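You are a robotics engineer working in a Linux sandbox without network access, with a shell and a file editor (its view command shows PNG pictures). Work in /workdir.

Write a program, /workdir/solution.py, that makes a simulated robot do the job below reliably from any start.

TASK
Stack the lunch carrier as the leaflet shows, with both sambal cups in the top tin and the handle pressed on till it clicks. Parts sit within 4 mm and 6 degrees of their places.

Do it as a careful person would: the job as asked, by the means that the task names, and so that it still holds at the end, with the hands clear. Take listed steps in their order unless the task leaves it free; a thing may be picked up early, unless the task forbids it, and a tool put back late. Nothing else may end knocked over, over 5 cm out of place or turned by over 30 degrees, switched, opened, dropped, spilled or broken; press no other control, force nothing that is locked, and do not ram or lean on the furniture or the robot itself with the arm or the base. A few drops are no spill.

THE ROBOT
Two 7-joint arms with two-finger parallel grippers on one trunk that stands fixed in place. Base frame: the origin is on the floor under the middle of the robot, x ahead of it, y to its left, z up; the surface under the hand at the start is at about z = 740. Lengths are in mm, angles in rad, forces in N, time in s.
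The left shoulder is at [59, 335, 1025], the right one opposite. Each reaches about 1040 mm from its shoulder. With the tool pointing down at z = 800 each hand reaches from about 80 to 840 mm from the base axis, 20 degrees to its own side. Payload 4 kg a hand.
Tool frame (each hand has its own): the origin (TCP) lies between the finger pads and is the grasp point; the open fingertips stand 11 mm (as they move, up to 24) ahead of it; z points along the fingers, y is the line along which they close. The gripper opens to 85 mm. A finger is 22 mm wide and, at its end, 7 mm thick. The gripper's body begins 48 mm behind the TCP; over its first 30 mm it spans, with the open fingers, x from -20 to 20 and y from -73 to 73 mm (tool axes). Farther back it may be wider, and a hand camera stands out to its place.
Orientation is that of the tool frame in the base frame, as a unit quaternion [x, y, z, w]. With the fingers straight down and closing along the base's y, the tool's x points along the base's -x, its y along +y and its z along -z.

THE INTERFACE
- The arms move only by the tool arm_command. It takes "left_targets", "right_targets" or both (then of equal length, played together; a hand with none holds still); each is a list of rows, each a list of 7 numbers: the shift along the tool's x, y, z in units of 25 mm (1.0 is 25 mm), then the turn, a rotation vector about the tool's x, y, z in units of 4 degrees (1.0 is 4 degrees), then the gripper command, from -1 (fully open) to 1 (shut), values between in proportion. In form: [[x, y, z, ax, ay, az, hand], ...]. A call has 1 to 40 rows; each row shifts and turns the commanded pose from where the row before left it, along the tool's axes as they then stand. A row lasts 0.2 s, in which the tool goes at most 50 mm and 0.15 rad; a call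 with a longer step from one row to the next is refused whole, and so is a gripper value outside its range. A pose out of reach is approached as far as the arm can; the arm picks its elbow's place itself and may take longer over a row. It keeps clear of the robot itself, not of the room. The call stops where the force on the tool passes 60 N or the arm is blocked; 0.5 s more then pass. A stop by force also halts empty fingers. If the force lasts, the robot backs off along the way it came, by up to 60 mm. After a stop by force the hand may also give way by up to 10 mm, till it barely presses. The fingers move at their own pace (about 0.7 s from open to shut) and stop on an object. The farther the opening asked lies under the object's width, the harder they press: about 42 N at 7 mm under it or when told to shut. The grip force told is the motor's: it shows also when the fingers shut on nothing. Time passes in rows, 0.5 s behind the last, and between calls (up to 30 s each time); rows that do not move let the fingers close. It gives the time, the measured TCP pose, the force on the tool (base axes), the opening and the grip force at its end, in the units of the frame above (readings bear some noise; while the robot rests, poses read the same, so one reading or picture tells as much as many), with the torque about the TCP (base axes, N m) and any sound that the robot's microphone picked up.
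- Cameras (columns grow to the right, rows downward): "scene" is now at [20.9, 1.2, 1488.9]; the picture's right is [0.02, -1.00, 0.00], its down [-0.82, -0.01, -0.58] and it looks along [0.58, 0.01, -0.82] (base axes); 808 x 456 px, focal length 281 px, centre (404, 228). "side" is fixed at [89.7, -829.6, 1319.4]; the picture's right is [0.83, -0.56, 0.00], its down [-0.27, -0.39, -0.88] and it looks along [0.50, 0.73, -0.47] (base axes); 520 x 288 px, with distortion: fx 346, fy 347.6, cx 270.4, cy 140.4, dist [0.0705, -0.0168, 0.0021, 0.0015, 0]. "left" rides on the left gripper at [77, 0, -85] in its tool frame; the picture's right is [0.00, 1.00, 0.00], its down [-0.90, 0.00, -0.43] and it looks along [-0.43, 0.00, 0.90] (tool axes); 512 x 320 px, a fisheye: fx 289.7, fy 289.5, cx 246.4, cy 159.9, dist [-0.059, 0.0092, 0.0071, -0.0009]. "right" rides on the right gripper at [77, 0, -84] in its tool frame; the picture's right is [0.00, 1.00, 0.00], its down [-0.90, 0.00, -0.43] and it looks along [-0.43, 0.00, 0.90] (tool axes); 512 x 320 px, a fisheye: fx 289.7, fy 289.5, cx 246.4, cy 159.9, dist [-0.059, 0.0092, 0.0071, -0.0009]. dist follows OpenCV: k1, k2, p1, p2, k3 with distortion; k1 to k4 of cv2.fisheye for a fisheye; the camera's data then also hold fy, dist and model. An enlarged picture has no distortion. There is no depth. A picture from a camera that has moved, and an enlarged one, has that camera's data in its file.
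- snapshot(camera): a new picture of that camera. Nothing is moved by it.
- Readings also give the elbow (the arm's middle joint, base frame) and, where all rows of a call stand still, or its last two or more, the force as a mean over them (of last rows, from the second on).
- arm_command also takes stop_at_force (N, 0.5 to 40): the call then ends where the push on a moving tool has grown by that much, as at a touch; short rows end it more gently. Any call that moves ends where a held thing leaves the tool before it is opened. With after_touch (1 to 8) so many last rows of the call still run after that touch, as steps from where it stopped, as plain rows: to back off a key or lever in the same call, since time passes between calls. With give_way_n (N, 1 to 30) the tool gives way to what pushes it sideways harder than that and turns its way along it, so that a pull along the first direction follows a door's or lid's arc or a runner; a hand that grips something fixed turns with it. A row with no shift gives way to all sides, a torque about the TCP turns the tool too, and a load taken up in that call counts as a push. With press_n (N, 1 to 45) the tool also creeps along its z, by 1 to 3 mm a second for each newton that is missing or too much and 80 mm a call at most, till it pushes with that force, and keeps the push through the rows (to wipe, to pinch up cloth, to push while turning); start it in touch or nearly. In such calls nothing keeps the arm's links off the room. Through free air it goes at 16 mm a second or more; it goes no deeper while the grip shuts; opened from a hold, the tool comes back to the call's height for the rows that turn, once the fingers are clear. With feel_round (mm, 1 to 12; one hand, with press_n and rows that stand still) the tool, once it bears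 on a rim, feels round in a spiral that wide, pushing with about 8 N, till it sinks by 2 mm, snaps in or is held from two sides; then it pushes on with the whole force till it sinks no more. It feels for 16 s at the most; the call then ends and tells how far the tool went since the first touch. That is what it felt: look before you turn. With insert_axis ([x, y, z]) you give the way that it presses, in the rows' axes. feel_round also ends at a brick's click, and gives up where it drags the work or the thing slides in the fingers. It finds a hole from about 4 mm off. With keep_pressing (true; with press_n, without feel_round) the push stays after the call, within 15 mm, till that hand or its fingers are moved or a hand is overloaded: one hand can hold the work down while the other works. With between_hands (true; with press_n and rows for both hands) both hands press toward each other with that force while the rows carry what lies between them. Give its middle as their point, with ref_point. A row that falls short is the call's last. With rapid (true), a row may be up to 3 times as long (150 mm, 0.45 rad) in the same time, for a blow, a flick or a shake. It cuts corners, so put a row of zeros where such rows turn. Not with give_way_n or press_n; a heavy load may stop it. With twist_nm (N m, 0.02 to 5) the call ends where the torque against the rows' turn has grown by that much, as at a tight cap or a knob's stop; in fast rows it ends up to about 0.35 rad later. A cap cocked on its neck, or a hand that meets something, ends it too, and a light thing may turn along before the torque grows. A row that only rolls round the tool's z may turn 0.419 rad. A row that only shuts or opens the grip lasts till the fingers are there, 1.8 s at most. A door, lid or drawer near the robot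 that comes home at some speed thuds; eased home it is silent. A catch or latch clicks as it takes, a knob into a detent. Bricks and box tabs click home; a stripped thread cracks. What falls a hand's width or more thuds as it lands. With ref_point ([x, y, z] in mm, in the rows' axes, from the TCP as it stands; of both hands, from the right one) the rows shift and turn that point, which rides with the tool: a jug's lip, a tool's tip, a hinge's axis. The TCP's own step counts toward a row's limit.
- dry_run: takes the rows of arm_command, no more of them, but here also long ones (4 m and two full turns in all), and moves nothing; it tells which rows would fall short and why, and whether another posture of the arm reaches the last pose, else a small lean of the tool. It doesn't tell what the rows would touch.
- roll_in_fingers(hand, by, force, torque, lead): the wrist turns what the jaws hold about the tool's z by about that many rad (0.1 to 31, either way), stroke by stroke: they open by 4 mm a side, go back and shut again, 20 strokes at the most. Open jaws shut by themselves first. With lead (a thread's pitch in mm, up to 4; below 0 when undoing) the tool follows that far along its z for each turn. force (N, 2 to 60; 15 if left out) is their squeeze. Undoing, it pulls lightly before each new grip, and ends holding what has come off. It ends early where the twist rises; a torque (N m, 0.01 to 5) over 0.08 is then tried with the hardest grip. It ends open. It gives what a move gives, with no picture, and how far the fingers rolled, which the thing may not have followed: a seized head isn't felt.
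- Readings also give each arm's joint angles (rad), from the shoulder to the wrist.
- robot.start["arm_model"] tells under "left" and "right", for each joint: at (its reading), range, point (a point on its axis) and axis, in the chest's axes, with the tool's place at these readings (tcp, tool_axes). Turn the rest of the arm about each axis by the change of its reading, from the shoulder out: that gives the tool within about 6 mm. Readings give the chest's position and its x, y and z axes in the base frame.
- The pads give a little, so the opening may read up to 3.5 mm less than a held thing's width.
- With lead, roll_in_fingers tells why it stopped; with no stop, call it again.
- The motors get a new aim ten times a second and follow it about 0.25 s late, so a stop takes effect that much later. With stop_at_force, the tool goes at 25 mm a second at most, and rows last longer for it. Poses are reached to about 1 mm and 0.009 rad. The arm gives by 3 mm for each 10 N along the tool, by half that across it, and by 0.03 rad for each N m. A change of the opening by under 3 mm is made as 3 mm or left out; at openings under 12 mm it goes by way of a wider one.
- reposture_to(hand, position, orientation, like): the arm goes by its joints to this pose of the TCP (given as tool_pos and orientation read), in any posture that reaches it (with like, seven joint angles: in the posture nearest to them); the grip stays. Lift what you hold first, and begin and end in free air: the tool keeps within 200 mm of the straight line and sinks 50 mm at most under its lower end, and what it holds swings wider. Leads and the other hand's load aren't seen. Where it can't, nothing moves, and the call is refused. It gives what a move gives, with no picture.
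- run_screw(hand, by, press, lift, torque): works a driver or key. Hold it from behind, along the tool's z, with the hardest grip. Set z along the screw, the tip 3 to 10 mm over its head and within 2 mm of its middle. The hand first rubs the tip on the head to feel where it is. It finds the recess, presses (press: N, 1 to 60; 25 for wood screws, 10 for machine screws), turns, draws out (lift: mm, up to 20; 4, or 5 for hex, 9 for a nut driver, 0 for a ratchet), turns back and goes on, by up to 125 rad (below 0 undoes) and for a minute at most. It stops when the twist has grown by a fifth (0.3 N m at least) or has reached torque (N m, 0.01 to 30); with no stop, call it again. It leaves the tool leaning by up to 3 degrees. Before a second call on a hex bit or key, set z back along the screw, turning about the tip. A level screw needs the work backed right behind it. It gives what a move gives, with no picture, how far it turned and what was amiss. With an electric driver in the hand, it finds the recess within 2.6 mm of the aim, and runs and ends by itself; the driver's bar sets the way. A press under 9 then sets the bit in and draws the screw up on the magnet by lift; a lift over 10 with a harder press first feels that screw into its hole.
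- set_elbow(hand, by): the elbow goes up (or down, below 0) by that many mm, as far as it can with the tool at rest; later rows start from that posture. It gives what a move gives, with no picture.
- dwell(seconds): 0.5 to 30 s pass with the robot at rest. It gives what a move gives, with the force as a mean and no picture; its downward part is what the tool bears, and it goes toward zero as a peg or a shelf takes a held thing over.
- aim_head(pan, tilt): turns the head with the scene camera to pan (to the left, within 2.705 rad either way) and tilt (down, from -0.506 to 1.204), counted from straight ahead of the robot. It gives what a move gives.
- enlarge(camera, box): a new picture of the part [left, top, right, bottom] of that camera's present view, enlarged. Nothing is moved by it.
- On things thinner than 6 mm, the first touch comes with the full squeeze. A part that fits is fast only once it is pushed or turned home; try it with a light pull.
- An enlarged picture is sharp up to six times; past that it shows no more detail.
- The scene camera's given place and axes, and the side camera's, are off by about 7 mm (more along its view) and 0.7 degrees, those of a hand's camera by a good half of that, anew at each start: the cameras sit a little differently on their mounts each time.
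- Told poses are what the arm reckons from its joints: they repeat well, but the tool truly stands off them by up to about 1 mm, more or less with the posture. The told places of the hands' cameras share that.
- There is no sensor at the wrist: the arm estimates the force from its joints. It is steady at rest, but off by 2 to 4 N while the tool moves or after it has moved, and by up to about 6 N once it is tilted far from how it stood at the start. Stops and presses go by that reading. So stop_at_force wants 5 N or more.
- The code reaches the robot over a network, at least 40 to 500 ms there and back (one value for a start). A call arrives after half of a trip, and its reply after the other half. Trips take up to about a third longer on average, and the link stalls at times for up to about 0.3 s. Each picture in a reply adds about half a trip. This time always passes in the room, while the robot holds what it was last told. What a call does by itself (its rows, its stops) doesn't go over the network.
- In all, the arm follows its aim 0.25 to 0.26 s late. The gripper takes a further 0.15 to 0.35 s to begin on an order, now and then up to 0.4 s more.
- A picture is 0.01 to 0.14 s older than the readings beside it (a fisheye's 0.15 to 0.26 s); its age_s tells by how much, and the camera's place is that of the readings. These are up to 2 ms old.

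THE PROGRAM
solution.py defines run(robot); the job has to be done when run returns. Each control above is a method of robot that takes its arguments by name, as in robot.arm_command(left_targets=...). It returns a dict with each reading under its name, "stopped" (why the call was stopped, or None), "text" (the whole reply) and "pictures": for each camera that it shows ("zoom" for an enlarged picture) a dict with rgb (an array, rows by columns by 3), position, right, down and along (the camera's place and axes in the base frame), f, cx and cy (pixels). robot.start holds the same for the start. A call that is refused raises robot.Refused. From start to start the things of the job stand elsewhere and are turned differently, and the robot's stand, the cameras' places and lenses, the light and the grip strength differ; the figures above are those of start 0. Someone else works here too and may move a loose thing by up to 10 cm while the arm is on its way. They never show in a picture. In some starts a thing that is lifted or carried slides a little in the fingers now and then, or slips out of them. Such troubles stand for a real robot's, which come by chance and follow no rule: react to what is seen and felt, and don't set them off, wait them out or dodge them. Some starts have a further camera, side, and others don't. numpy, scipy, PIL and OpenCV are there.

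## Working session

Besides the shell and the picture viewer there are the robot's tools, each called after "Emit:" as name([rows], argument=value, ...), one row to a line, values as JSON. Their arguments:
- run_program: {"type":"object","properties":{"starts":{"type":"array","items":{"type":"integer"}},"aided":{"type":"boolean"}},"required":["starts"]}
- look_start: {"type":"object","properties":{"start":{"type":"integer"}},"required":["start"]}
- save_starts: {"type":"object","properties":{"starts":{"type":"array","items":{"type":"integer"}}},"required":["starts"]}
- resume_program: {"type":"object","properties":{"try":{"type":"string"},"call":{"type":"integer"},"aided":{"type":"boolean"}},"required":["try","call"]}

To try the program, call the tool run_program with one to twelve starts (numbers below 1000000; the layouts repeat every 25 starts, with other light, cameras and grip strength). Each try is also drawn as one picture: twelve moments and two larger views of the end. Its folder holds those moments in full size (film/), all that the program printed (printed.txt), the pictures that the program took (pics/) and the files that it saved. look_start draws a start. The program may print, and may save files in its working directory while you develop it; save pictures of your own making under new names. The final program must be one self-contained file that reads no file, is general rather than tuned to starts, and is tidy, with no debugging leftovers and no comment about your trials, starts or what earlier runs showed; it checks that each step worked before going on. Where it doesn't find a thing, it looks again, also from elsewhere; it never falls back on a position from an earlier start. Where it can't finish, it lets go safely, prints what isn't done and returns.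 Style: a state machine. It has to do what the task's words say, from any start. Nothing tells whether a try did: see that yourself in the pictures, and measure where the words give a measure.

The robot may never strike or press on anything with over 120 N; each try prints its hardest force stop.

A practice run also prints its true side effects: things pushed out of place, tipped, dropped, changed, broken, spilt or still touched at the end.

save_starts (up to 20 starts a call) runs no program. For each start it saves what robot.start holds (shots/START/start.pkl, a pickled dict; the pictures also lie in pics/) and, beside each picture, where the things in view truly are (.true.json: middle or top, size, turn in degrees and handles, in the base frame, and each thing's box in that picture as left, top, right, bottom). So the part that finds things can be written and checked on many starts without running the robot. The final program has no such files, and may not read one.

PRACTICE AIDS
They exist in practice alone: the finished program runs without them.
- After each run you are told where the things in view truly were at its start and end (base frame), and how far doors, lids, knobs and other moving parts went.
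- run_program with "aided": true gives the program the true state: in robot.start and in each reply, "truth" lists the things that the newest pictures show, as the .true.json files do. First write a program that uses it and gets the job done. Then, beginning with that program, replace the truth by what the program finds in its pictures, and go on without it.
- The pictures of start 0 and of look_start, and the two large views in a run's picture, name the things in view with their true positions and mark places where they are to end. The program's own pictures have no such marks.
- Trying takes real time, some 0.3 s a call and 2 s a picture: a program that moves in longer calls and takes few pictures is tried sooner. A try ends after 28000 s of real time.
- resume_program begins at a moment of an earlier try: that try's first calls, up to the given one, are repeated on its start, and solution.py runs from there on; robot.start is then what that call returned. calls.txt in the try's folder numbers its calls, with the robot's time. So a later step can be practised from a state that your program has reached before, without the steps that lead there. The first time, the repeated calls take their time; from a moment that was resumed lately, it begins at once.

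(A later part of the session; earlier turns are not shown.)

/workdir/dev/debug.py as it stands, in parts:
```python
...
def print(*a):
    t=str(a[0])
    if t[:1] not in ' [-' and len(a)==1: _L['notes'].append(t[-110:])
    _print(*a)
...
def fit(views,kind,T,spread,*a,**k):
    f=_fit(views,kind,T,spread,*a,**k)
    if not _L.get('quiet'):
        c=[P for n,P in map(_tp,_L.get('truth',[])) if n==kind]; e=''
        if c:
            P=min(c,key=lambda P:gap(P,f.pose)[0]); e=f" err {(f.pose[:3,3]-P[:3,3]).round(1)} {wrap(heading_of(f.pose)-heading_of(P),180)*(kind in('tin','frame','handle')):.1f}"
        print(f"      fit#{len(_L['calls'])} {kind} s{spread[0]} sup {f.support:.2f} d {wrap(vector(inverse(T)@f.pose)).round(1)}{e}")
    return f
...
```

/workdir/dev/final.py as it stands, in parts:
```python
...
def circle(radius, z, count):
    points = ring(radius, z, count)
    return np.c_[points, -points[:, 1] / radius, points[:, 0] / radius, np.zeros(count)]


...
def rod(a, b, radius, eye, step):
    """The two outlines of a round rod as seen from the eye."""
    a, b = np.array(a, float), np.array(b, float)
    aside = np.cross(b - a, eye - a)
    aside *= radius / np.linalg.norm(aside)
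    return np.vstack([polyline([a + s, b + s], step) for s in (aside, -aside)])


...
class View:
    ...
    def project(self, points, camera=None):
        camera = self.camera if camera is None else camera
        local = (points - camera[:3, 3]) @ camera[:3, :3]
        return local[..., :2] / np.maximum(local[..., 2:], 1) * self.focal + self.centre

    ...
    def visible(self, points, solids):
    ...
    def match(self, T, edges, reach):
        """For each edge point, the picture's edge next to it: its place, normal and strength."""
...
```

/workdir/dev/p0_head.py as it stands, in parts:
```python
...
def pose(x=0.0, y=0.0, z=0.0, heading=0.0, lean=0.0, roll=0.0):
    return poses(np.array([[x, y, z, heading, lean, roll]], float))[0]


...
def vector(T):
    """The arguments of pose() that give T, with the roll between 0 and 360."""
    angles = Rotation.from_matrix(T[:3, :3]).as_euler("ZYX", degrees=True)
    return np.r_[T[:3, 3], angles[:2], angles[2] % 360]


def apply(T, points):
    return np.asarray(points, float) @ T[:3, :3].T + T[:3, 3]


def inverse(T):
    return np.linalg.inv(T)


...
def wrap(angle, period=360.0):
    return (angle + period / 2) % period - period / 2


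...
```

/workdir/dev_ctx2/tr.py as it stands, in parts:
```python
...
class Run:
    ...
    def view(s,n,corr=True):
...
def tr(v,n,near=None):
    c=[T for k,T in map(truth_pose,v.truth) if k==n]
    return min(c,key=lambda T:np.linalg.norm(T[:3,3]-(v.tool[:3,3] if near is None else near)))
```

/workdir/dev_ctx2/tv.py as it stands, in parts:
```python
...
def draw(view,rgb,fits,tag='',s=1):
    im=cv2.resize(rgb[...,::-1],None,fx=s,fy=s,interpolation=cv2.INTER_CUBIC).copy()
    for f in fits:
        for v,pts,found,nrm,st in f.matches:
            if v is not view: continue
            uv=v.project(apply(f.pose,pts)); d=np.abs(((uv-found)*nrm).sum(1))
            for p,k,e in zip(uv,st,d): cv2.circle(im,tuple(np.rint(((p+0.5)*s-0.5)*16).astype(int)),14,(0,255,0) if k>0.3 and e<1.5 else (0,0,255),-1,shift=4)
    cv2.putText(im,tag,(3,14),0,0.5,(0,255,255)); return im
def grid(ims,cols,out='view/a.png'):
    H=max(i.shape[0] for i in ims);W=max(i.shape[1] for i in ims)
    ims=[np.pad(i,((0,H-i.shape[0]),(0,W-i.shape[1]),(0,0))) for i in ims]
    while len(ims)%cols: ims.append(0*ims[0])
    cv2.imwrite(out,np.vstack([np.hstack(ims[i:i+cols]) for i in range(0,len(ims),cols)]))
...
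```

View /workdir/view/a.png

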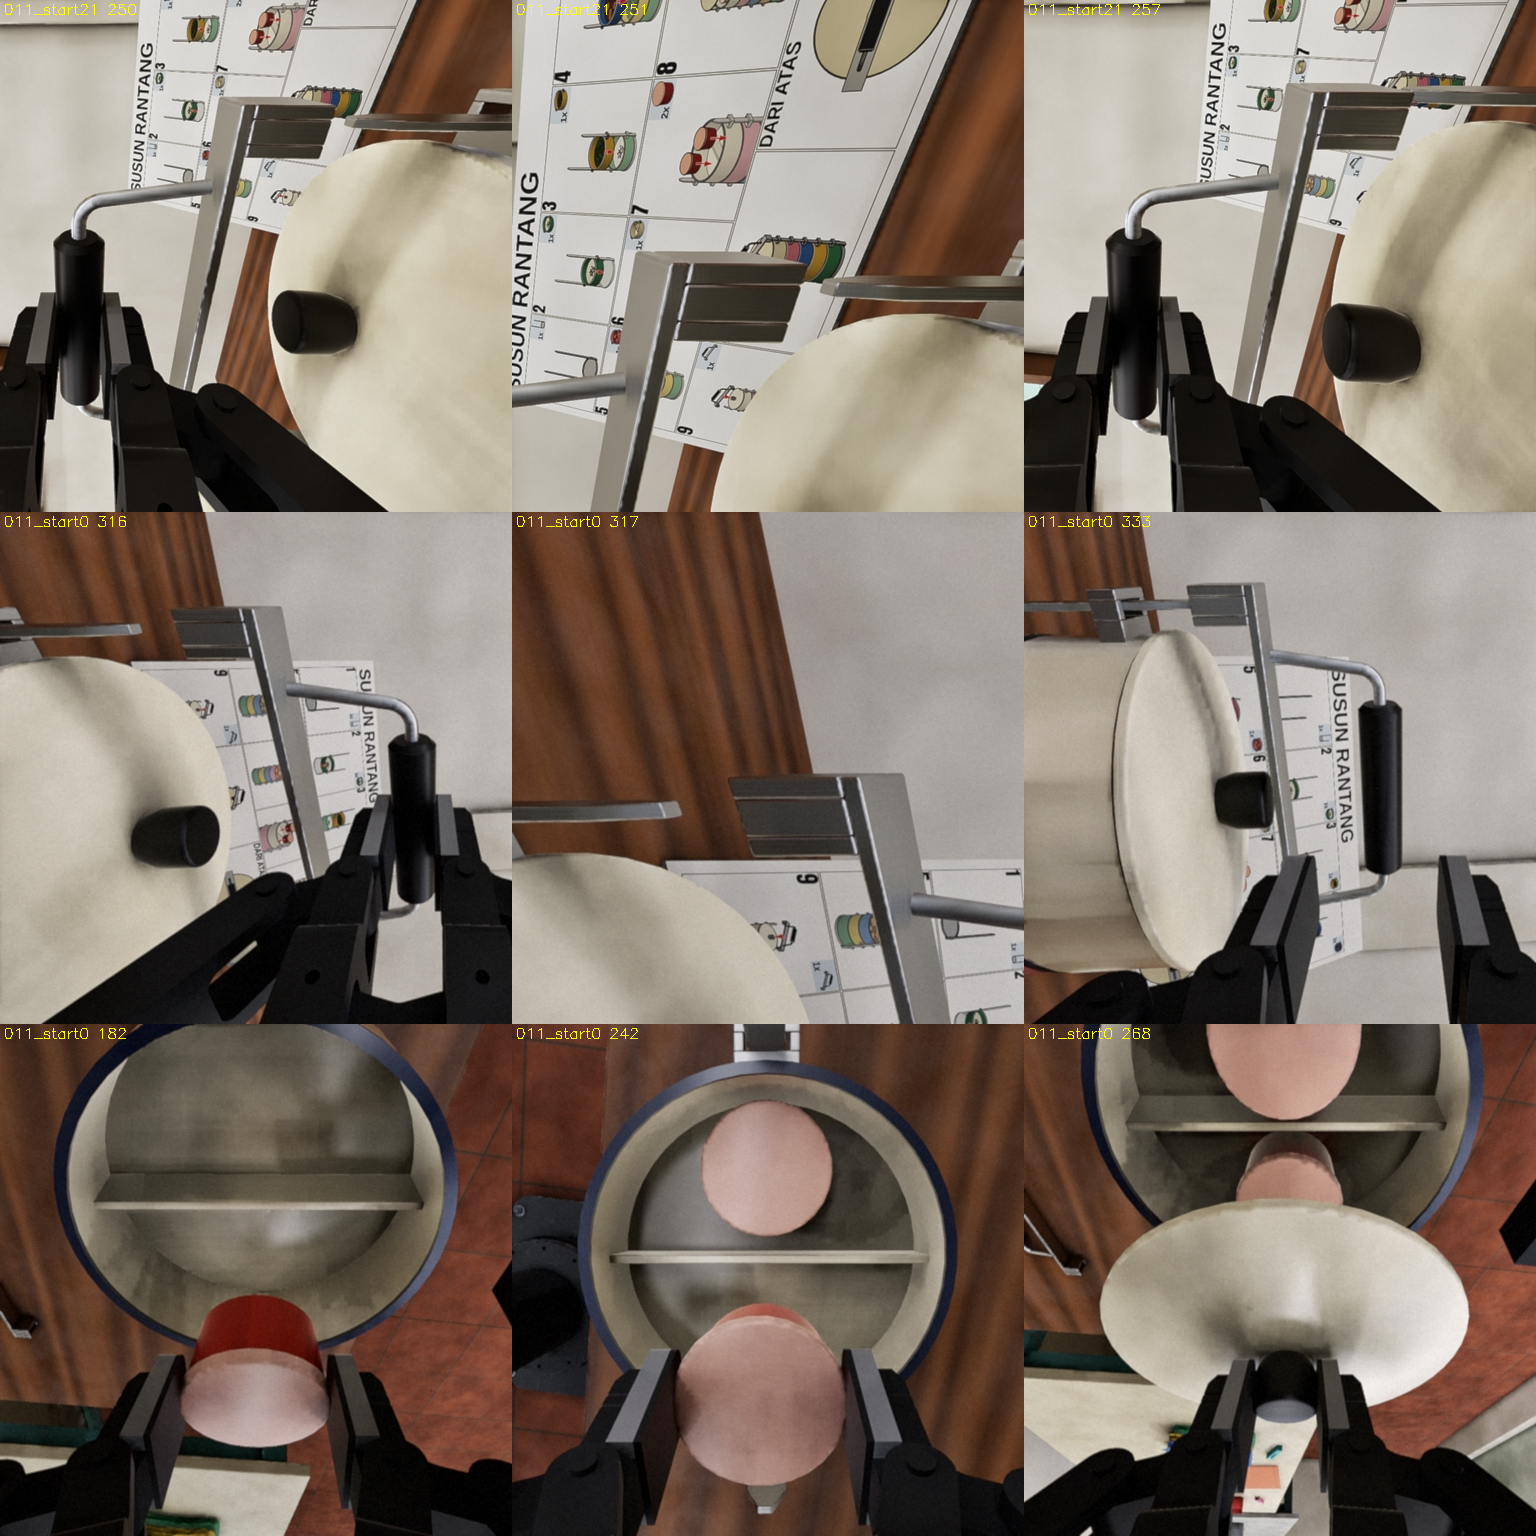

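```bash
cd /workdir && awk '/cup 2 survey/{f=1} f' runs/011_start19/printed.txt | cut -c1-140 | grep -v "seen [0-9]" | grep -v '^---' | grep -v 'survey\|recover\|release' | head -130
```

```text
[389s #195] cup 2 inspect
      fit#197 tin s5 sup 0.66 d [-0.8  0.2  0.  -0.1  0.   0. ] err [-1.4 -0.9  0. ] 0.1
      fit#197 tin s20 sup 0.66 d [-0.8  0.2  0.  -0.1  0.   0. ] err [-1.4 -0.9  0. ] 0.1
      fit#197 tin s20 sup 0.48 d [-1.1  1.   0.  20.2  0.   0. ] err [-1.6 -0.8  0. ] 50.4
      fit#197 tin s20 sup 0.52 d [-0.4 -0.1  0.  15.3  0.   0. ] err [-1.6 -0.9  0. ] -14.5
      fit#197 tin s20 sup 0.48 d [-1.   1.7  0.  -9.8  0.   0. ] err [-1.6 -0.8  0. ] 50.4
      fit#197 tin s20 sup 0.52 d [ 0.3 -0.1  0.  10.3  0.   0. ] err [-1.6 -0.8  0. ] -49.6
      fit#197 tin s20 sup 0.53 d [-0.5  2.2  0.   0.3  0.   0. ] err [-1.7 -0.7  0. ] -89.5
      fit#197 tin s5 sup 0.66 d [-0.8  0.2  0.  -0.1  0.   0. ] err [-1.4 -0.9  0. ] 0.1
      fit#197 tin s20 sup 0.66 d [-0.8  0.2  0.  -0.1  0.   0. ] err [-1.4 -0.9  0. ] 0.1
      fit#197 tin s20 sup 0.48 d [-1.1  1.   0.  20.2  0.   0. ] err [-1.6 -0.8  0. ] 50.4
      fit#197 tin s20 sup 0.52 d [-0.4 -0.1  0.  15.3  0.   0. ] err [-1.6 -0.9  0. ] -14.5
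      fit#197 tin s20 sup 0.48 d [-1.   1.7  0.  -9.8  0.   0. ] err [-1.6 -0.8  0. ] 50.4
      fit#197 tin s20 sup 0.52 d [ 0.3 -0.1  0.  10.3  0.   0. ] err [-1.6 -0.8  0. ] -49.6
      fit#197 tin s20 sup 0.53 d [-0.5  2.2  0.   0.3  0.   0. ] err [-1.7 -0.7  0. ] -89.5
cup 2, inspect: the carrier is not where it was last seen
[403s #200] cup 2 inspect
      fit#202 tin s5 sup 0.80 d [0.9 1.5 0.  0.4 0.  0. ] err [-1.1 -0.2  0. ] 0.2
      fit#202 frame s3 sup 0.62 d [ 0.1 -0.1  0.  -0.   0.   0. ] err [-0.9  0.5  0.5] 0.1
      fit#202 cup s3 sup 0.24 d [-0.3 -0.5  3.5 -0.   0.6  0.2] err [-27.8 -52.1   4. ] 0.0
      fit#202 cup s10 sup 0.30 d [  2.8 -12.7  -0.6   1.  -14.6  -4.5] err [-15.7 -55.3  -0.1] 0.0
cup 2, inspect: it is not seen in the carrier
[411s #202] cup 2 sweep
[432s #210] cup 2 choose
      plan right relay 0.4 lean 10.0 end [490.   0. 767.   0.]
[437s #211] cup 2 look
      fit#213 cup s14 sup 1.00 d [-1.6  0.3  0.   0.   0.   0. ] err [-0.7 -0.6  0.5] 0.0
      fit#215 cup s4 sup 0.00 d [0. 0. 0. 0. 0. 0.] err [ 32.3 -82.6   0.5] 0.0
cup 2, look: it is not where it was last seen
[448s #218] cup 2 choose
      plan right relay 0.1 lean 0.0 end [490.   0. 767.   0.]
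[448s #218] cup 2 look
      fit#220 cup s14 sup 0.97 d [-0.3  1.2 -0.2  0.   0.   0. ] err [-0.6 -0.8  0.3] 0.0
      fit#222 cup s4 sup 1.00 d [0.2 0.1 0.2 0.  0.  0. ] err [-0.4 -0.6  0.5] 0.0
[458s #222] cup 2 take
      fit#227 cup s4 sup 0.94 d [-0.7  0.3 -1.4  0.   0.6 -0.2] err [-0.6 -0.2 -1. ] 0.0
[465s #227] cup 2 carry
[469s #228] cup 2 set_down
      fit#229 cup s4 sup 0.95 d [ 0.2  0.3  0.4  0.   0.  -0.2] err [-0.5  0.  -0.6] 0.0
[481s #236] cup 2 choose
      plan left  2.3 lean -10.0 end [669.9  95.4 946.   61.2]
[481s #236] cup 2 look
      fit#238 cup s14 sup 1.00 d [-0.3 -0.   0.   0.   0.   0. ] err [-0.5 -0.4  0.5] 0.0
      fit#240 cup s4 sup 1.00 d [-0.6 -0.3 -0.1  0.   0.   0. ] err [-1.  -0.8  0.4] 0.0
[492s #240] cup 2 take
      fit#245 cup s4 sup 0.91 d [-0.3  0.6 -0.5  0.   0.2  0.2] err [-1.3 -0.  -0.6] -0.0
[499s #245] cup 2 carry
[505s #246] cup 2 align
      fit#247 cup s4 sup 0.92 d [ 0.4 -0.4 -0.6 -0.1 -0.1  0.7] err [-0.5 -0.8 -0.8] -0.0
      fit#247 tin s4 sup 0.65 d [-0.7 -1.1  0.   0.   0.   0. ] err [-0.5 -1.3  0. ] 0.2
      off [ 0.2 -0.6 56.3  0.  -0.1 -0.2] F [-0.4  1.3 -0.2] w 42.9
[506s #248] cup 2 seat
      off [-0.3  0.3 -1.2  0.1 -0.2  0.5] F [-0.5 -0.5  3.2] w 42.9
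[515s #253] cup 2 inspect
      fit#255 tin s5 sup 0.96 d [ 0.7  0.3  0.  -0.2  0.   0. ] err [-0.4 -0.6  0. ] -0.1
      fit#255 frame s3 sup 0.78 d [-0.3  0.1  0.   0.   0.   0. ] err [-0.5 -0.   0.5] -0.1
      fit#255 cup s3 sup 0.87 d [-1.2  0.3 -3.  -0.  -0.1  0.6] err [-1.4 -0.9 -2.5] -0.0
[524s #258] lid choose
      plan left  0.4 lean 15.0 end [ 684.6  120.4  960.  -179.1]
[524s #258] lid look
      fit#260 lid s14 sup 0.83 d [ 0.9 -0.5  0.9  0.   0.   0. ] err [-0.7 -1.   0.9] -0.0
      fit#262 lid s4 sup 0.74 d [-0.3 -0.   0.1  0.   0.   0. ] err [-1. -1.  1.] -0.0
[534s #262] lid take
      fit#267 lid s4 sup 0.86 d [-0.2 -0.2 -0.8  0.   1.3 -0. ] err [-0.5 -0.5  0.5] -0.0
[541s #267] lid carry
      STOPPED stopped in row 6 (left hand): the held thing left the tool; the commanded pose is now the measured one
lid, carry: the left arm was stopped in row 6 (left hand): the held thing left the tool; the commanded pose is now the measured one
[552s #273] lid sweep
[559s #275] lid choose
      plan left  0.4 lean 15.0 end [ 684.6  120.4  960.  -179.1]
[564s #276] lid look
      fit#278 lid s14 sup 0.84 d [-0.6 -0.4  1.   0.   0.   0. ] err [ 0.2 -0.5  1. ] -0.0
      fit#280 lid s4 sup 0.73 d [-0.7  0.1  0.   0.   0.   0. ] err [-0.5 -0.5  1. ] -0.0
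[571s #280] lid take
      fit#285 lid s4 sup 0.84 d [-0.5 -0.6 -0.7 -0.   1.1 -0.1] err [-1.  -1.   0.3] -0.0
[578s #285] lid carry
[584s #286] lid align
      fit#288 lid s4 sup 0.67 d [-0.8 -0.4 -0.4  0.   4.3  1.2] err [ 0.7 -1.  -0.2] -0.0
      fit#288 lid s10 sup 0.69 d [-0.8 -0.4 -0.4  0.   4.3  1.2] err [ 0.7 -1.  -0.2] -0.0
      fit#288 lid s18 sup 0.70 d [-0.8 -0.4 -0.5  0.   4.   1.2] err [ 0.7 -1.1 -0.3] -0.0
      fit#288 tin s4 sup 0.95 d [ 0.4 -0.4  0.   0.   0.   0. ] err [ 0.1 -0.4  0. ] -0.1
      off [-0.3  0.1 47.   0.2 -0.3 -0.2] F [0.  0.4 0. ] w 21.6
[590s #290] lid seat
      off [-0.8  0.2 -0.1 -0.1  0.7  0.1] F [0.7 0.1 4.1] w 21.6
[600s #295] lid inspect
      fit#297 lid s5 sup 0.67 d [ 1.  -1.2  0.   0.   0.   0. ] err [ 0.7 -0.1  0. ] 0.0
      fit#297 lid s20 sup 0.67 d [ 1.  -1.2  0.   0.   0.   0. ] err [ 0.7 -0.1  0. ] 0.0
      fit#297 lid s20 sup 0.67 d [-0.3 -1.4  0.   0.   0.   0. ] err [ 0.7 -0.1  0. ] 0.0
      fit#297 lid s20 sup 0.67 d [ 2.1 -0.4  0.   0.   0.   0. ] err [ 0.7 -0.1  0. ] 0.0
      fit#297 lid s20 sup 0.67 d [-1.6 -0.9  0.   0.   0.   0. ] err [ 0.7 -0.1  0. ] -0.0
      fit#297 lid s20 sup 0.67 d [2.6 0.9 0.  0.  0.  0. ] err [ 0.7 -0.1  0. ] -0.0
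      fit#297 lid s20 sup 0.67 d [-2.4  0.2  0.   0.   0.   0. ] err [ 0.7 -0.1  0. ] -0.0
      fit#297 tin s5 sup 0.33 d [ 0.6 -0.1  0.  -0.3  0.   0. ] err [0.5 0.1 0. ] -0.4
      fit#297 tin s20 sup 0.33 d [ 0.6 -0.1  0.  -0.3  0.   0. ] err [0.5 0.1 0. ] -0.4
      fit#297 tin s20 sup 0.21 d [-1.5  3.8  0.   8.4  0.   0. ] err [-3.5 -1.3  0. ] 38.3
      fit#297 tin s20 sup 0.21 d [-2.9  1.4  0.  14.   0.   0. ] err [-3.5 -1.2  0. ] -16.0
      fit#297 tin s20 sup 0.20 d [-0.9  4.9  0.  -7.1  0.   0. ] err [-3.7 -2.5  0. ] 52.9
      fit#297 tin s20 sup 0.19 d [2.  2.1 0.  2.5 0.  0. ] err [1.1 1.1 0. ] -57.5
      fit#297 tin s20 sup 0.18 d [-2.7  1.6  0.  20.2  0.   0. ] err [ 1.2 -1.4  0. ] -69.9
      fit#297 lid s3 sup 0.70 d [ 1.  -1.2  0.1  0.  -0.6 -0.7] err [ 0.7 -0.1  0.1] 0.0
      fit#297 lid s10 sup 0.92 d [ 1.6 -1.3 -2.  -0.2 -1.5  0.4] err [ 1.   0.3 -2. ] 0.0
[607s #300] handle choose
      plan left relay 6.1 lean 1.0 end [470.   0. 748.   0.]
[607s #300] handle look
      fit#302 handle s14 sup 0.74 d [ 1.1 -0.5 -1.9 -0.4  0.3  1. ] err [ 0.6 -0.2 -0.2] -0.5
      fit#304 handle s4 sup 0.82 d [-0.6 -5.5 -0.3  1.   0.3 -1.2] err [-0.1 -0.7 -5.7] -0.3
[619s #304] handle take
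handle, take: the fingers touched something on their way to it
[629s #309] handle choose
      plan left relay 6.1 lean 1.0 end [470.   0. 748.   0.]
[629s #309] handle look
      fit#311 handle s14 sup 0.73 d [ 0.3 -2.  -0.8 -1.4  0.2  0.1] err [ 1.2 -1.2 -1.7] -0.8
      fit#313 handle s4 sup 0.83 d [-0.1  0.   0.3  4.   0.5 -1.1] err [ 1.5 -1.3 -1.7] -0.5
[641s #313] handle take
      fit#318 handle s4 sup 0.80 d [-0.3  1.8  0.8 -1.6 -4.1  2.6] err [ 1.1 -2.1 -0.4] -0.6
[649s #318] handle carry
      STOPPED stopped in row 6 (left hand): the held thing left the tool; the commanded pose is now the measured one
handle, carry: the left arm was stopped in row 6 (left hand): the held thing left the tool; the commanded pose is now the measured one
[660s #324] handle choose
      plan left relay 4.1 lean -1.0 end [470.   0. 748.   0.]
[660s #324] handle look
      fit#326 handle s14 sup 0.81 d [-0.5 -1.3 -0.7  2.7  0.8  0.5] err [ 0.8 -2.4 -0.9] -0.5
      fit#328 handle s4 sup 0.76 d [ 1.4  0.3 -0.2 -3.1 -0.8  0.2] err [ 0.9 -1.  -0.5] -1.1
[669s #328] handle take
      fit#333 handle s4 sup 0.80 d [ 0.   0.4 -0.5  0.4 -2.2  0.9] err [ 0.8 -0.7 -0.3] -0.3
[677s #333] handle carry
[685s #334] handle set_down
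      fit#335 handle s4 sup 0.79 d [-1.1  0.2 -0.3  0.1 -0.  -0.3] err [-0.6 -0.9 -0.5] -0.8
      fit#335 handle s10 sup 0.85 d [-1.5 -0.5 -0.2  0.  -0.4 -0.1] err [-1.  -1.  -1.1] -1.2
[698s #343] handle choose
```

```bash
cd /workdir && awk '/cup 1 survey/{f=1} f' runs/011_start10/printed.txt | cut -c1-140 | grep -v "seen [0-9]" | grep -v '^---' | grep -v 'survey\|recover\|release' | head -64
```

```text
[441s #189] cup 1 choose
      plan right  2.7 lean 20.0 end [671.1 -43.6 946.  -82. ]
[441s #189] cup 1 look
      fit#191 cup s14 sup 1.00 d [-4.7  7.8  0.   0.   0.   0. ] err [ 0.6 -0.2  0.5] 0.0
      fit#193 cup s4 sup 1.00 d [ 0.1 -0.5  0.5  0.   0.   0. ] err [ 0.7 -0.7  1. ] 0.0
[456s #193] cup 1 take
      fit#198 cup s4 sup 0.88 d [-0.7 -0.3 -0.7 -0.   0.5 -0.1] err [ 0.4 -0.1  0.4] -0.0
[464s #198] cup 1 carry
[471s #199] cup 1 align
      fit#200 cup s4 sup 0.87 d [-0.  -0.2 -0.3 -0.   0.  -0.3] err [0.1 0.9 0.1] -0.0
      fit#200 tin s4 sup 0.96 d [-0.1  0.3  0.   0.   0.   0. ] err [-0.1 -0.5  0. ] -1.0
      off [ 0.9 -0.  55.5 -0.   0.4  0. ] F [-0.3  0.3  0.2] w 42.8
[475s #203] cup 1 seat
      off [ 0.7  0.4 -0.5 -0.1 -0.1  0.1] F [0.2 0.8 4.1] w 42.8
[486s #208] cup 1 inspect
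      fit#210 tin s5 sup 0.94 d [ 0.1 -0.3  0.  -0.   0.   0. ] err [ 0.2 -0.3  0. ] -1.0
      fit#210 frame s3 sup 0.72 d [ 0.1 -0.2  0.  -0.   0.   0. ] err [-0.1  0.6  0.5] -1.1
      fit#210 cup s3 sup 0.88 d [-0.  -1.1 -1.4 -0.   0.1  1. ] err [ 1.3  1.5 -0.9] -0.0
[496s #213] cup 2 choose
      plan right  3.2 lean -10.0 end [ 679.3 -101.1  946.    98. ]
[496s #213] cup 2 look
      fit#215 cup s14 sup 1.00 d [-7.3  9.2 -0.8  0.   0.   0. ] err [-0.1 -0.1 -0.3] 0.0
      fit#217 cup s4 sup 1.00 d [-0.   0.6  0.1  0.   0.   0. ] err [-0.1  0.5 -0.1] 0.0
[507s #217] cup 2 take
      fit#222 cup s4 sup 0.95 d [-0.3  0.9 -0.3  0.   0.1  0. ] err [-1.4  0.3 -0.9] 0.0
[516s #222] cup 2 carry
cup 2, carry: no way for the right arm
[521s #225] cup 2 choose
      plan right relay 0 lean -10.0 end [510.   0. 767.   0.]
[521s #225] cup 2 carry
[532s #226] cup 2 set_down
      fit#227 cup s4 sup 0.94 d [-0.1  0.3 -0.2 -0.   0.  -0.3] err [-0.8  1.4 -1.4] 0.0
[547s #236] cup 2 choose
      plan right  2.8 lean -10.0 end [ 679.3 -101.1  946.    98. ]
[547s #236] cup 2 look
      fit#238 cup s14 sup 1.00 d [-2.6  0.6 -0.6  0.   0.   0. ] err [-0.7  0.3 -0.1] 0.0
      fit#240 cup s4 sup 1.00 d [-0.2 -0.5  0.4  0.   0.   0. ] err [-0.9 -0.3  0.4] 0.0
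[560s #240] cup 2 take
      fit#245 cup s4 sup 0.97 d [-0.1  1.2 -0.8  0.   0.3 -0.6] err [-0.3 -0.6 -0.4] 0.0
[568s #245] cup 2 carry
cup 2, carry: no way for the right arm
[575s #248] cup 2 choose
      plan right relay 0 lean -10.0 end [510.   0. 767.   0.]
[575s #248] cup 2 carry
[585s #249] cup 2 set_down
      fit#250 cup s4 sup 0.90 d [-2.7 -0.3 -0.4 -0.  -3.5  0.3] err [-2.3  0.4 -1.1] 0.0
[600s #258] cup 2 choose
      plan right  2.9 lean -10.0 end [ 679.3 -101.1  946.    98. ]
[600s #258] cup 2 look
      fit#260 cup s14 sup 1.00 d [-2.7  0.5 -0.5  0.   0.   0. ] err [-0.4 -0.1 -0. ] 0.0
      fit#262 cup s4 sup 1.00 d [-0.6 -0.4  0.3  0.   0.   0. ] err [-0.9 -0.5  0.3] 0.0
[612s #262] cup 2 take
      fit#267 cup s4 sup 0.94 d [-0.4  1.8 -0.6 -0.   0.3 -0.2] err [-0.4 -1.1 -1.5] -0.0
[620s #267] cup 2 carry
cup 2, carry: no way for the right arm
[626s #270] cup 2 choose
      plan right relay 0 lean -11.0 end [510.   0. 767.   0.]
[626s #270] cup 2 carry
[637s #271] cup 2 set_down
      fit#272 cup s4 sup 0.85 d [-2.2  0.4 -0.1 -0.  -2.5 -2.2] err [-2.4  1.6 -0.7] -0.0
[651s #279] cup 2 choose
      plan right  2.9 lean -10.0 end [ 679.3 -101.1  946.    98. ]
[651s #279] cup 2 look
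      fit#281 cup s14 sup 1.00 d [-2.6  0.7 -0.6  0.   0.   0. ] err [-0.7  0.2 -0.1] -0.0
```

```bash
cd /workdir && grep -n "seen\|cup 1 choose" runs/011_start19/printed.txt | head -14; cat > dev/t5.py <<'E'
exec(open('dev/tr.py').read())
ims=[]
for d,ns in (('011_start21',(250,223)),('011_start0',(333,268)),('011_start19',(297,288))):
    R=Run('runs/'+d)
    for n in ns:
        v=R.view(n); T=tr(v,'lid')
        f=fit([v],'lid',T,(2,2,2,0,1,1)); print(n,f.support,(f.pose-T)[:3,3].round(1))
        ims.append(draw(v,v.rgb,[f],d+' '+str(n),1.3))
grid(ims,3)
E
python3 dev/t5.py
```

```text
2:      seen 9 of 9 missing set()
25:      seen 9 of 9 missing set()
51:      seen 8 of 8 missing set()
76:      seen 7 of 7 missing set()
101:      seen 6 of 6 missing set()
126:      seen 5 of 5 missing set()
151:      seen 4 of 4 missing set()
152:[344s #172] cup 1 choose
172:      seen 3 of 3 missing set()
188:cup 2, inspect: the carrier is not where it was last seen
191:      seen 3 of 3 missing set()
197:cup 2, inspect: it is not seen in the carrier
199:      seen 1 of 3 missing {'handle'}
200:      seen 0 of 3 missing {'lid', 'handle'}
250 0.6756756756756757 [ 0.3 -0.   1.6]
223 0.8356164383561644 [0.5 0.1 0.2]
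333 0.6436781609195402 [ 1.   1.3 -0.7]
268 0.7528089887640449 [1.3 0.2 0.1]
297 0.7063492063492064 [ 0.7 -0.1  0.2]
288 0.6235294117647059 [ 0.8 -1.  -0.8]
```

View /workdir/view/a.png

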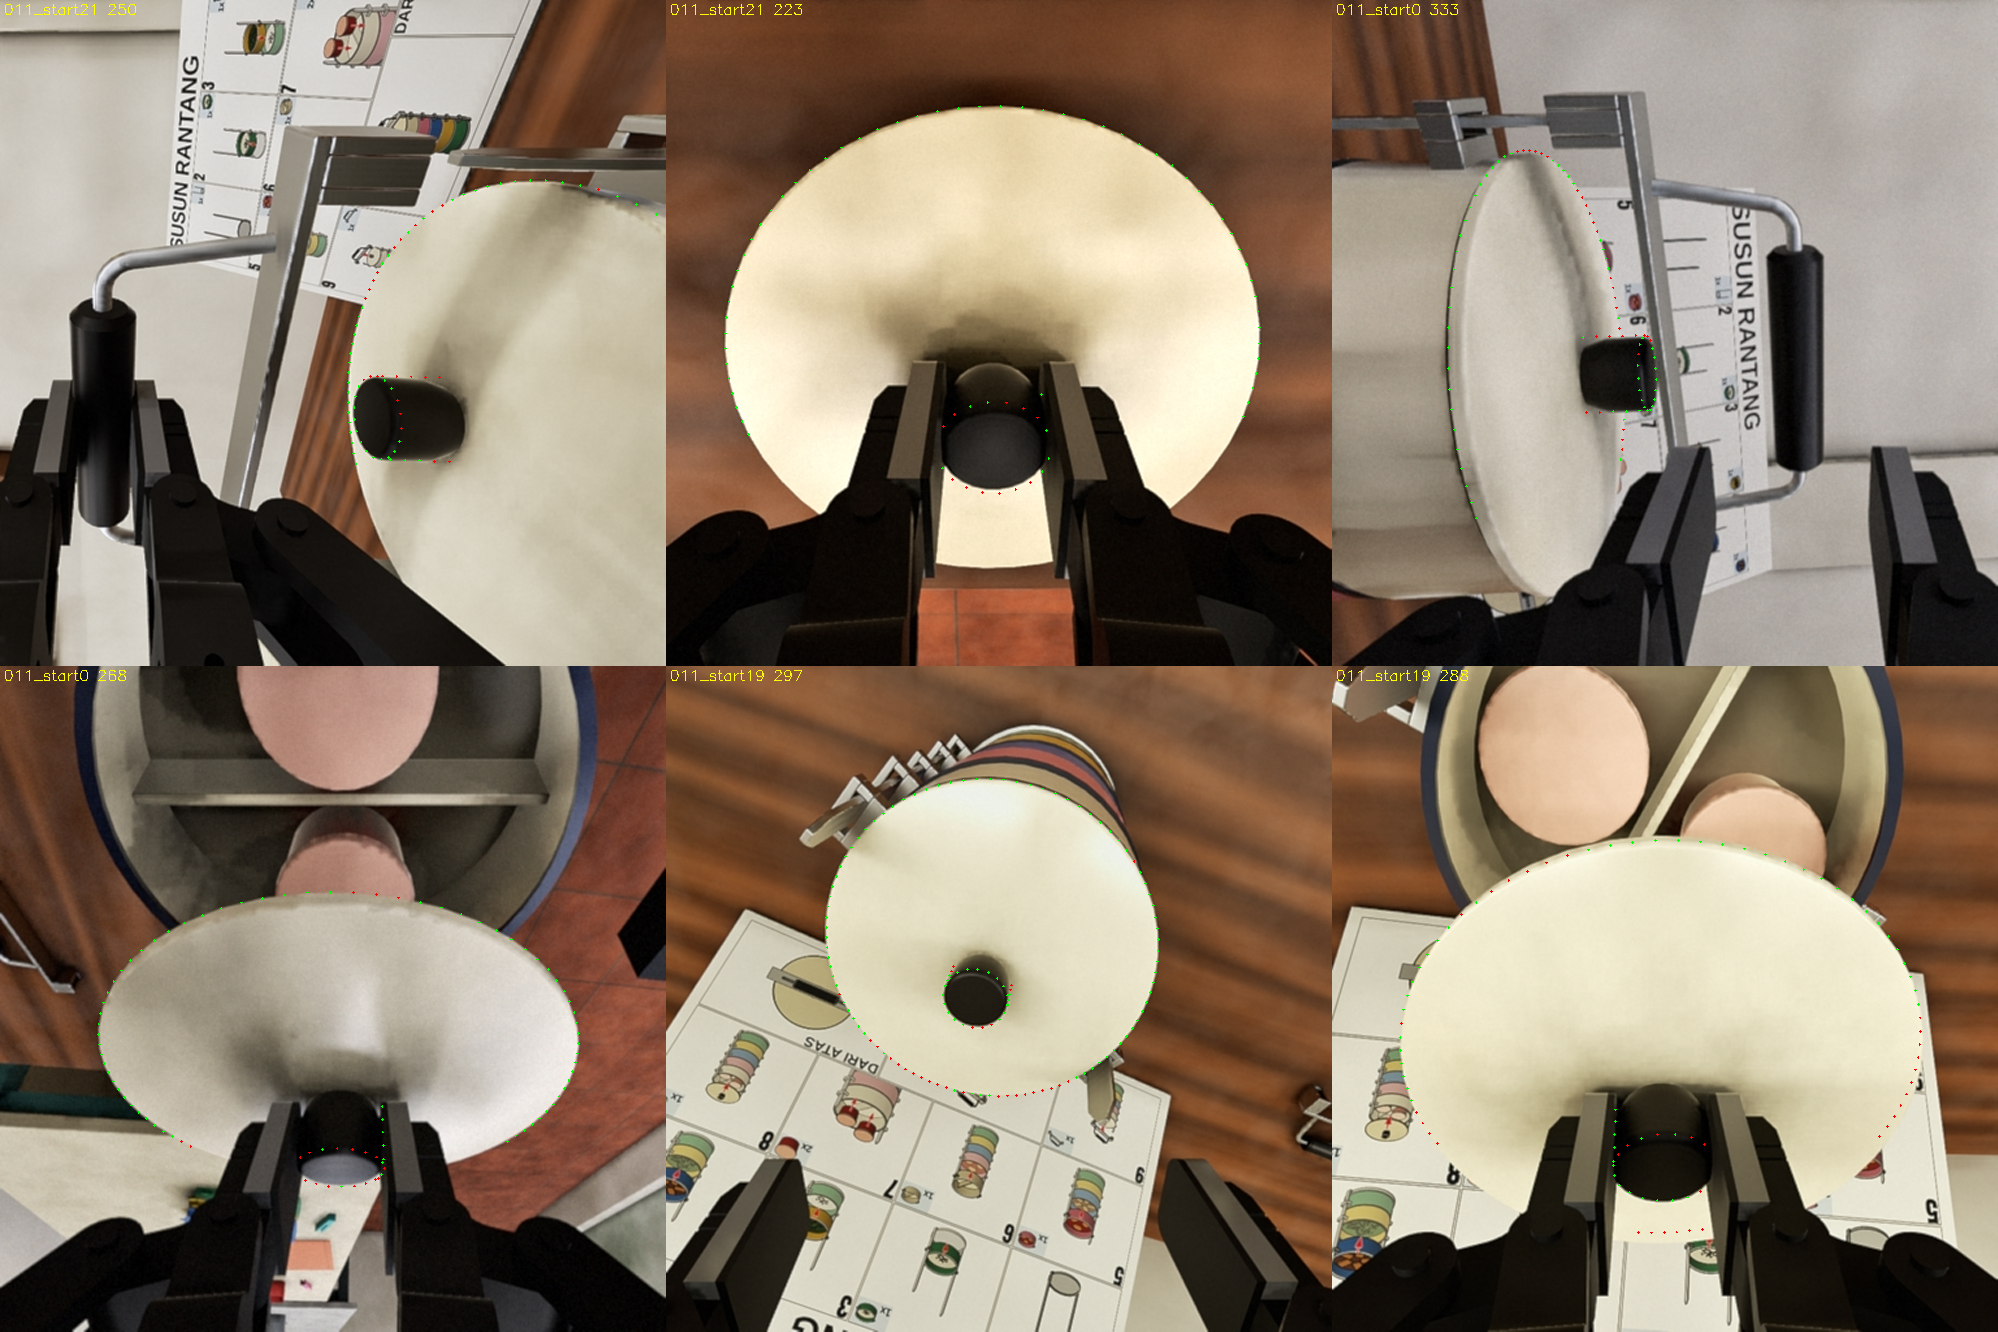

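```bash
cd /workdir && cat > dev/t6.py <<'E'
exec(open('dev/tr.py').read())
V=[]
for d,ns in (('011_start21',(216,218,223,226,236,250,257)),('011_start0',(258,260,265,268,277,316,333)),('011_start19',(260,262,267,288,297))):
    R=Run('runs/'+d)
    for n in ns:
        v=R.view(n); v.n=n; v.T=tr(v,'lid'); v.T[:3,:3]=np.eye(3); V.append(v)
def parts(p,eye):
    a=circle(p[0],p[1],96); b=circle(p[2],p[3],96); k=circle(p[4],p[5],32)
    far=lambda e,r: e[:,:2]@eye[:2]<r*r
    return [a[far(a,61)],b[~far(b,61)],k[far(k,10)],rod((0,0,13),(0,0,21),p[6],eye,2)]
p=np.array([61,0.5,61,-2,10.3,23.5,10.8]); p0=p.copy()
X=np.zeros((len(V),5))
P=lambda v,x: v.T@pose(x[0],x[1],x[2],0,x[3],x[4])
for i,v in enumerate(V):
    f=fit([v],'lid',v.T,(3,3,1,0,0,0)); X[i,:3]=(f.pose-v.T)[:3,3]
for reach in (2,1.5,1,.7,.5):
    M=[]
    for i,v in enumerate(V):
        T=P(v,X[i]); eye=apply(inverse(T),v.camera[:3,3])
        for k,e in enumerate(parts(p,eye)):
            vis=v.visible(apply(T,e[:,:3]),[('lid',T@pose(z=-0.8))] if k<1 else [])
            if vis.sum()>2: M.append((i,k,e[vis].copy(),p.copy(),v.match(T,e[vis],reach)))
    def res(y):
        x,q=y[:-7].reshape(-1,5),y[-7:]; out=[]; Ts=[P(v,a) for v,a in zip(V,x)]
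        for i,k,e,pp,(f,nr,st) in M:
            pts=e[:,:3].copy(); j=2*k; pts[:,:2]*=q[j]/pp[j]
            if k<3: pts[:,2]=q[j+1]
            out.append(((V[i].project(apply(Ts[i],pts))-f)*nr).sum(1)*st)
        return np.r_[np.concatenate(out),(x/(1,1,.4,.4,.4)).ravel(),(q-p0)*.5]
    s=least_squares(res,np.r_[X.ravel(),p],loss='cauchy',max_nfev=6); X,p=s.x[:-7].reshape(-1,5),s.x[-7:]; print(p.round(2),np.median(abs(s.fun)).round(2))
print(np.c_[[v.n for v in V],X.round(1)])
E
time python3 dev/t6.py
cat > dev/t5.py <<'E'
exec(open('dev/tr.py').read())
ims=[]
for d,ns in (('011_start21',(241,243,248,251)),('011_start0',(316,333)),):
    R=Run('runs/'+d)
    for n in ns:
        v=R.view(n); T=tr(v,'handle')
        if n==248: T=T
        f=fit([v],'handle',T,(3,3,3,2,2,3)); print(n,f.support,wrap(vector(inverse(T)@f.pose)).round(1))
        ims.append(draw(v,v.rgb,[f],d+' '+str(n),1.3))
grid(ims,3)
E
python3 dev/t5.py
```

```text
[60.72  0.32 61.   -2.   10.23 23.46 10.78] 0.49
[60.7   0.48 60.68 -2.61 10.38 22.49 10.65] 0.21
[60.78  0.21 60.78 -2.34 10.4  22.54 10.63] 0.15
[60.78  0.23 60.79 -2.32 10.41 22.54 10.63] 0.13
[60.97  0.08 60.97 -2.41 10.43 22.52 10.65] 0.12
[[216.    0.8  -0.1  -0.1  -0.1  -0.2]
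 [218.    0.7   0.7   0.1   0.1  -0.2]
 [223.    0.4   0.1  -0.3   0.2  -0.2]
 [226.    0.   -0.6  -0.6   0.2   0.8]
 [236.    0.2   0.    0.3  -0.1  -0.1]
 [250.    0.1   0.3   2.3  -0.1   0.1]
 [257.    2.6   1.8   1.3   0.1  -0. ]
 [258.    0.3   0.    0.1   0.2  -0.4]
 [260.    0.    0.2  -0.1   0.2  -0.3]
 [265.   -0.4   0.6  -0.1   0.3  -0.6]
 [268.    1.2   0.7  -0.1   0.2   0.4]
 [277.    1.5   0.4  -0.1   0.1   0.2]
 [316.    2.    0.2  -0.2  -0.5  -0.1]
 [333.    0.9   0.8  -0.2  -0.4  -0.1]
 [260.   -0.5  -1.    0.2  -0.3  -0. ]
 [262.   -0.7  -1.    0.2  -0.3   0. ]
 [267.   -0.2  -0.5   0.4  -0.3   0. ]
 [288.    0.9  -1.1  -0.1  -0.9  -0. ]
 [297.    0.8  -0.1   0.1  -0.1   0.2]]
241 0.837696335078534 [-2.9  0.1 -1.8  1.2 -0.4  3.6]
243 0.7592592592592593 [ 0.2 -0.7 -0.9  2.9 -0.8  1.1]
248 0.8129496402877698 [ 0.4 -2.6 -0.7 -1.1 -0.4  1.4]
251 0.8681318681318682 [-0.7 -0.9  2.5 -0.6 -0.4  3.2]
316 0.768 [ 0.9  0.9 -0.4 -1.1  0.3 -1.8]
333 0.6647727272727273 [ 0.6  0.7 -0.6 -2.1  0.6 -1.5]
real	0m5.860s
user	0m7.145s
sys	0m0.179s
```

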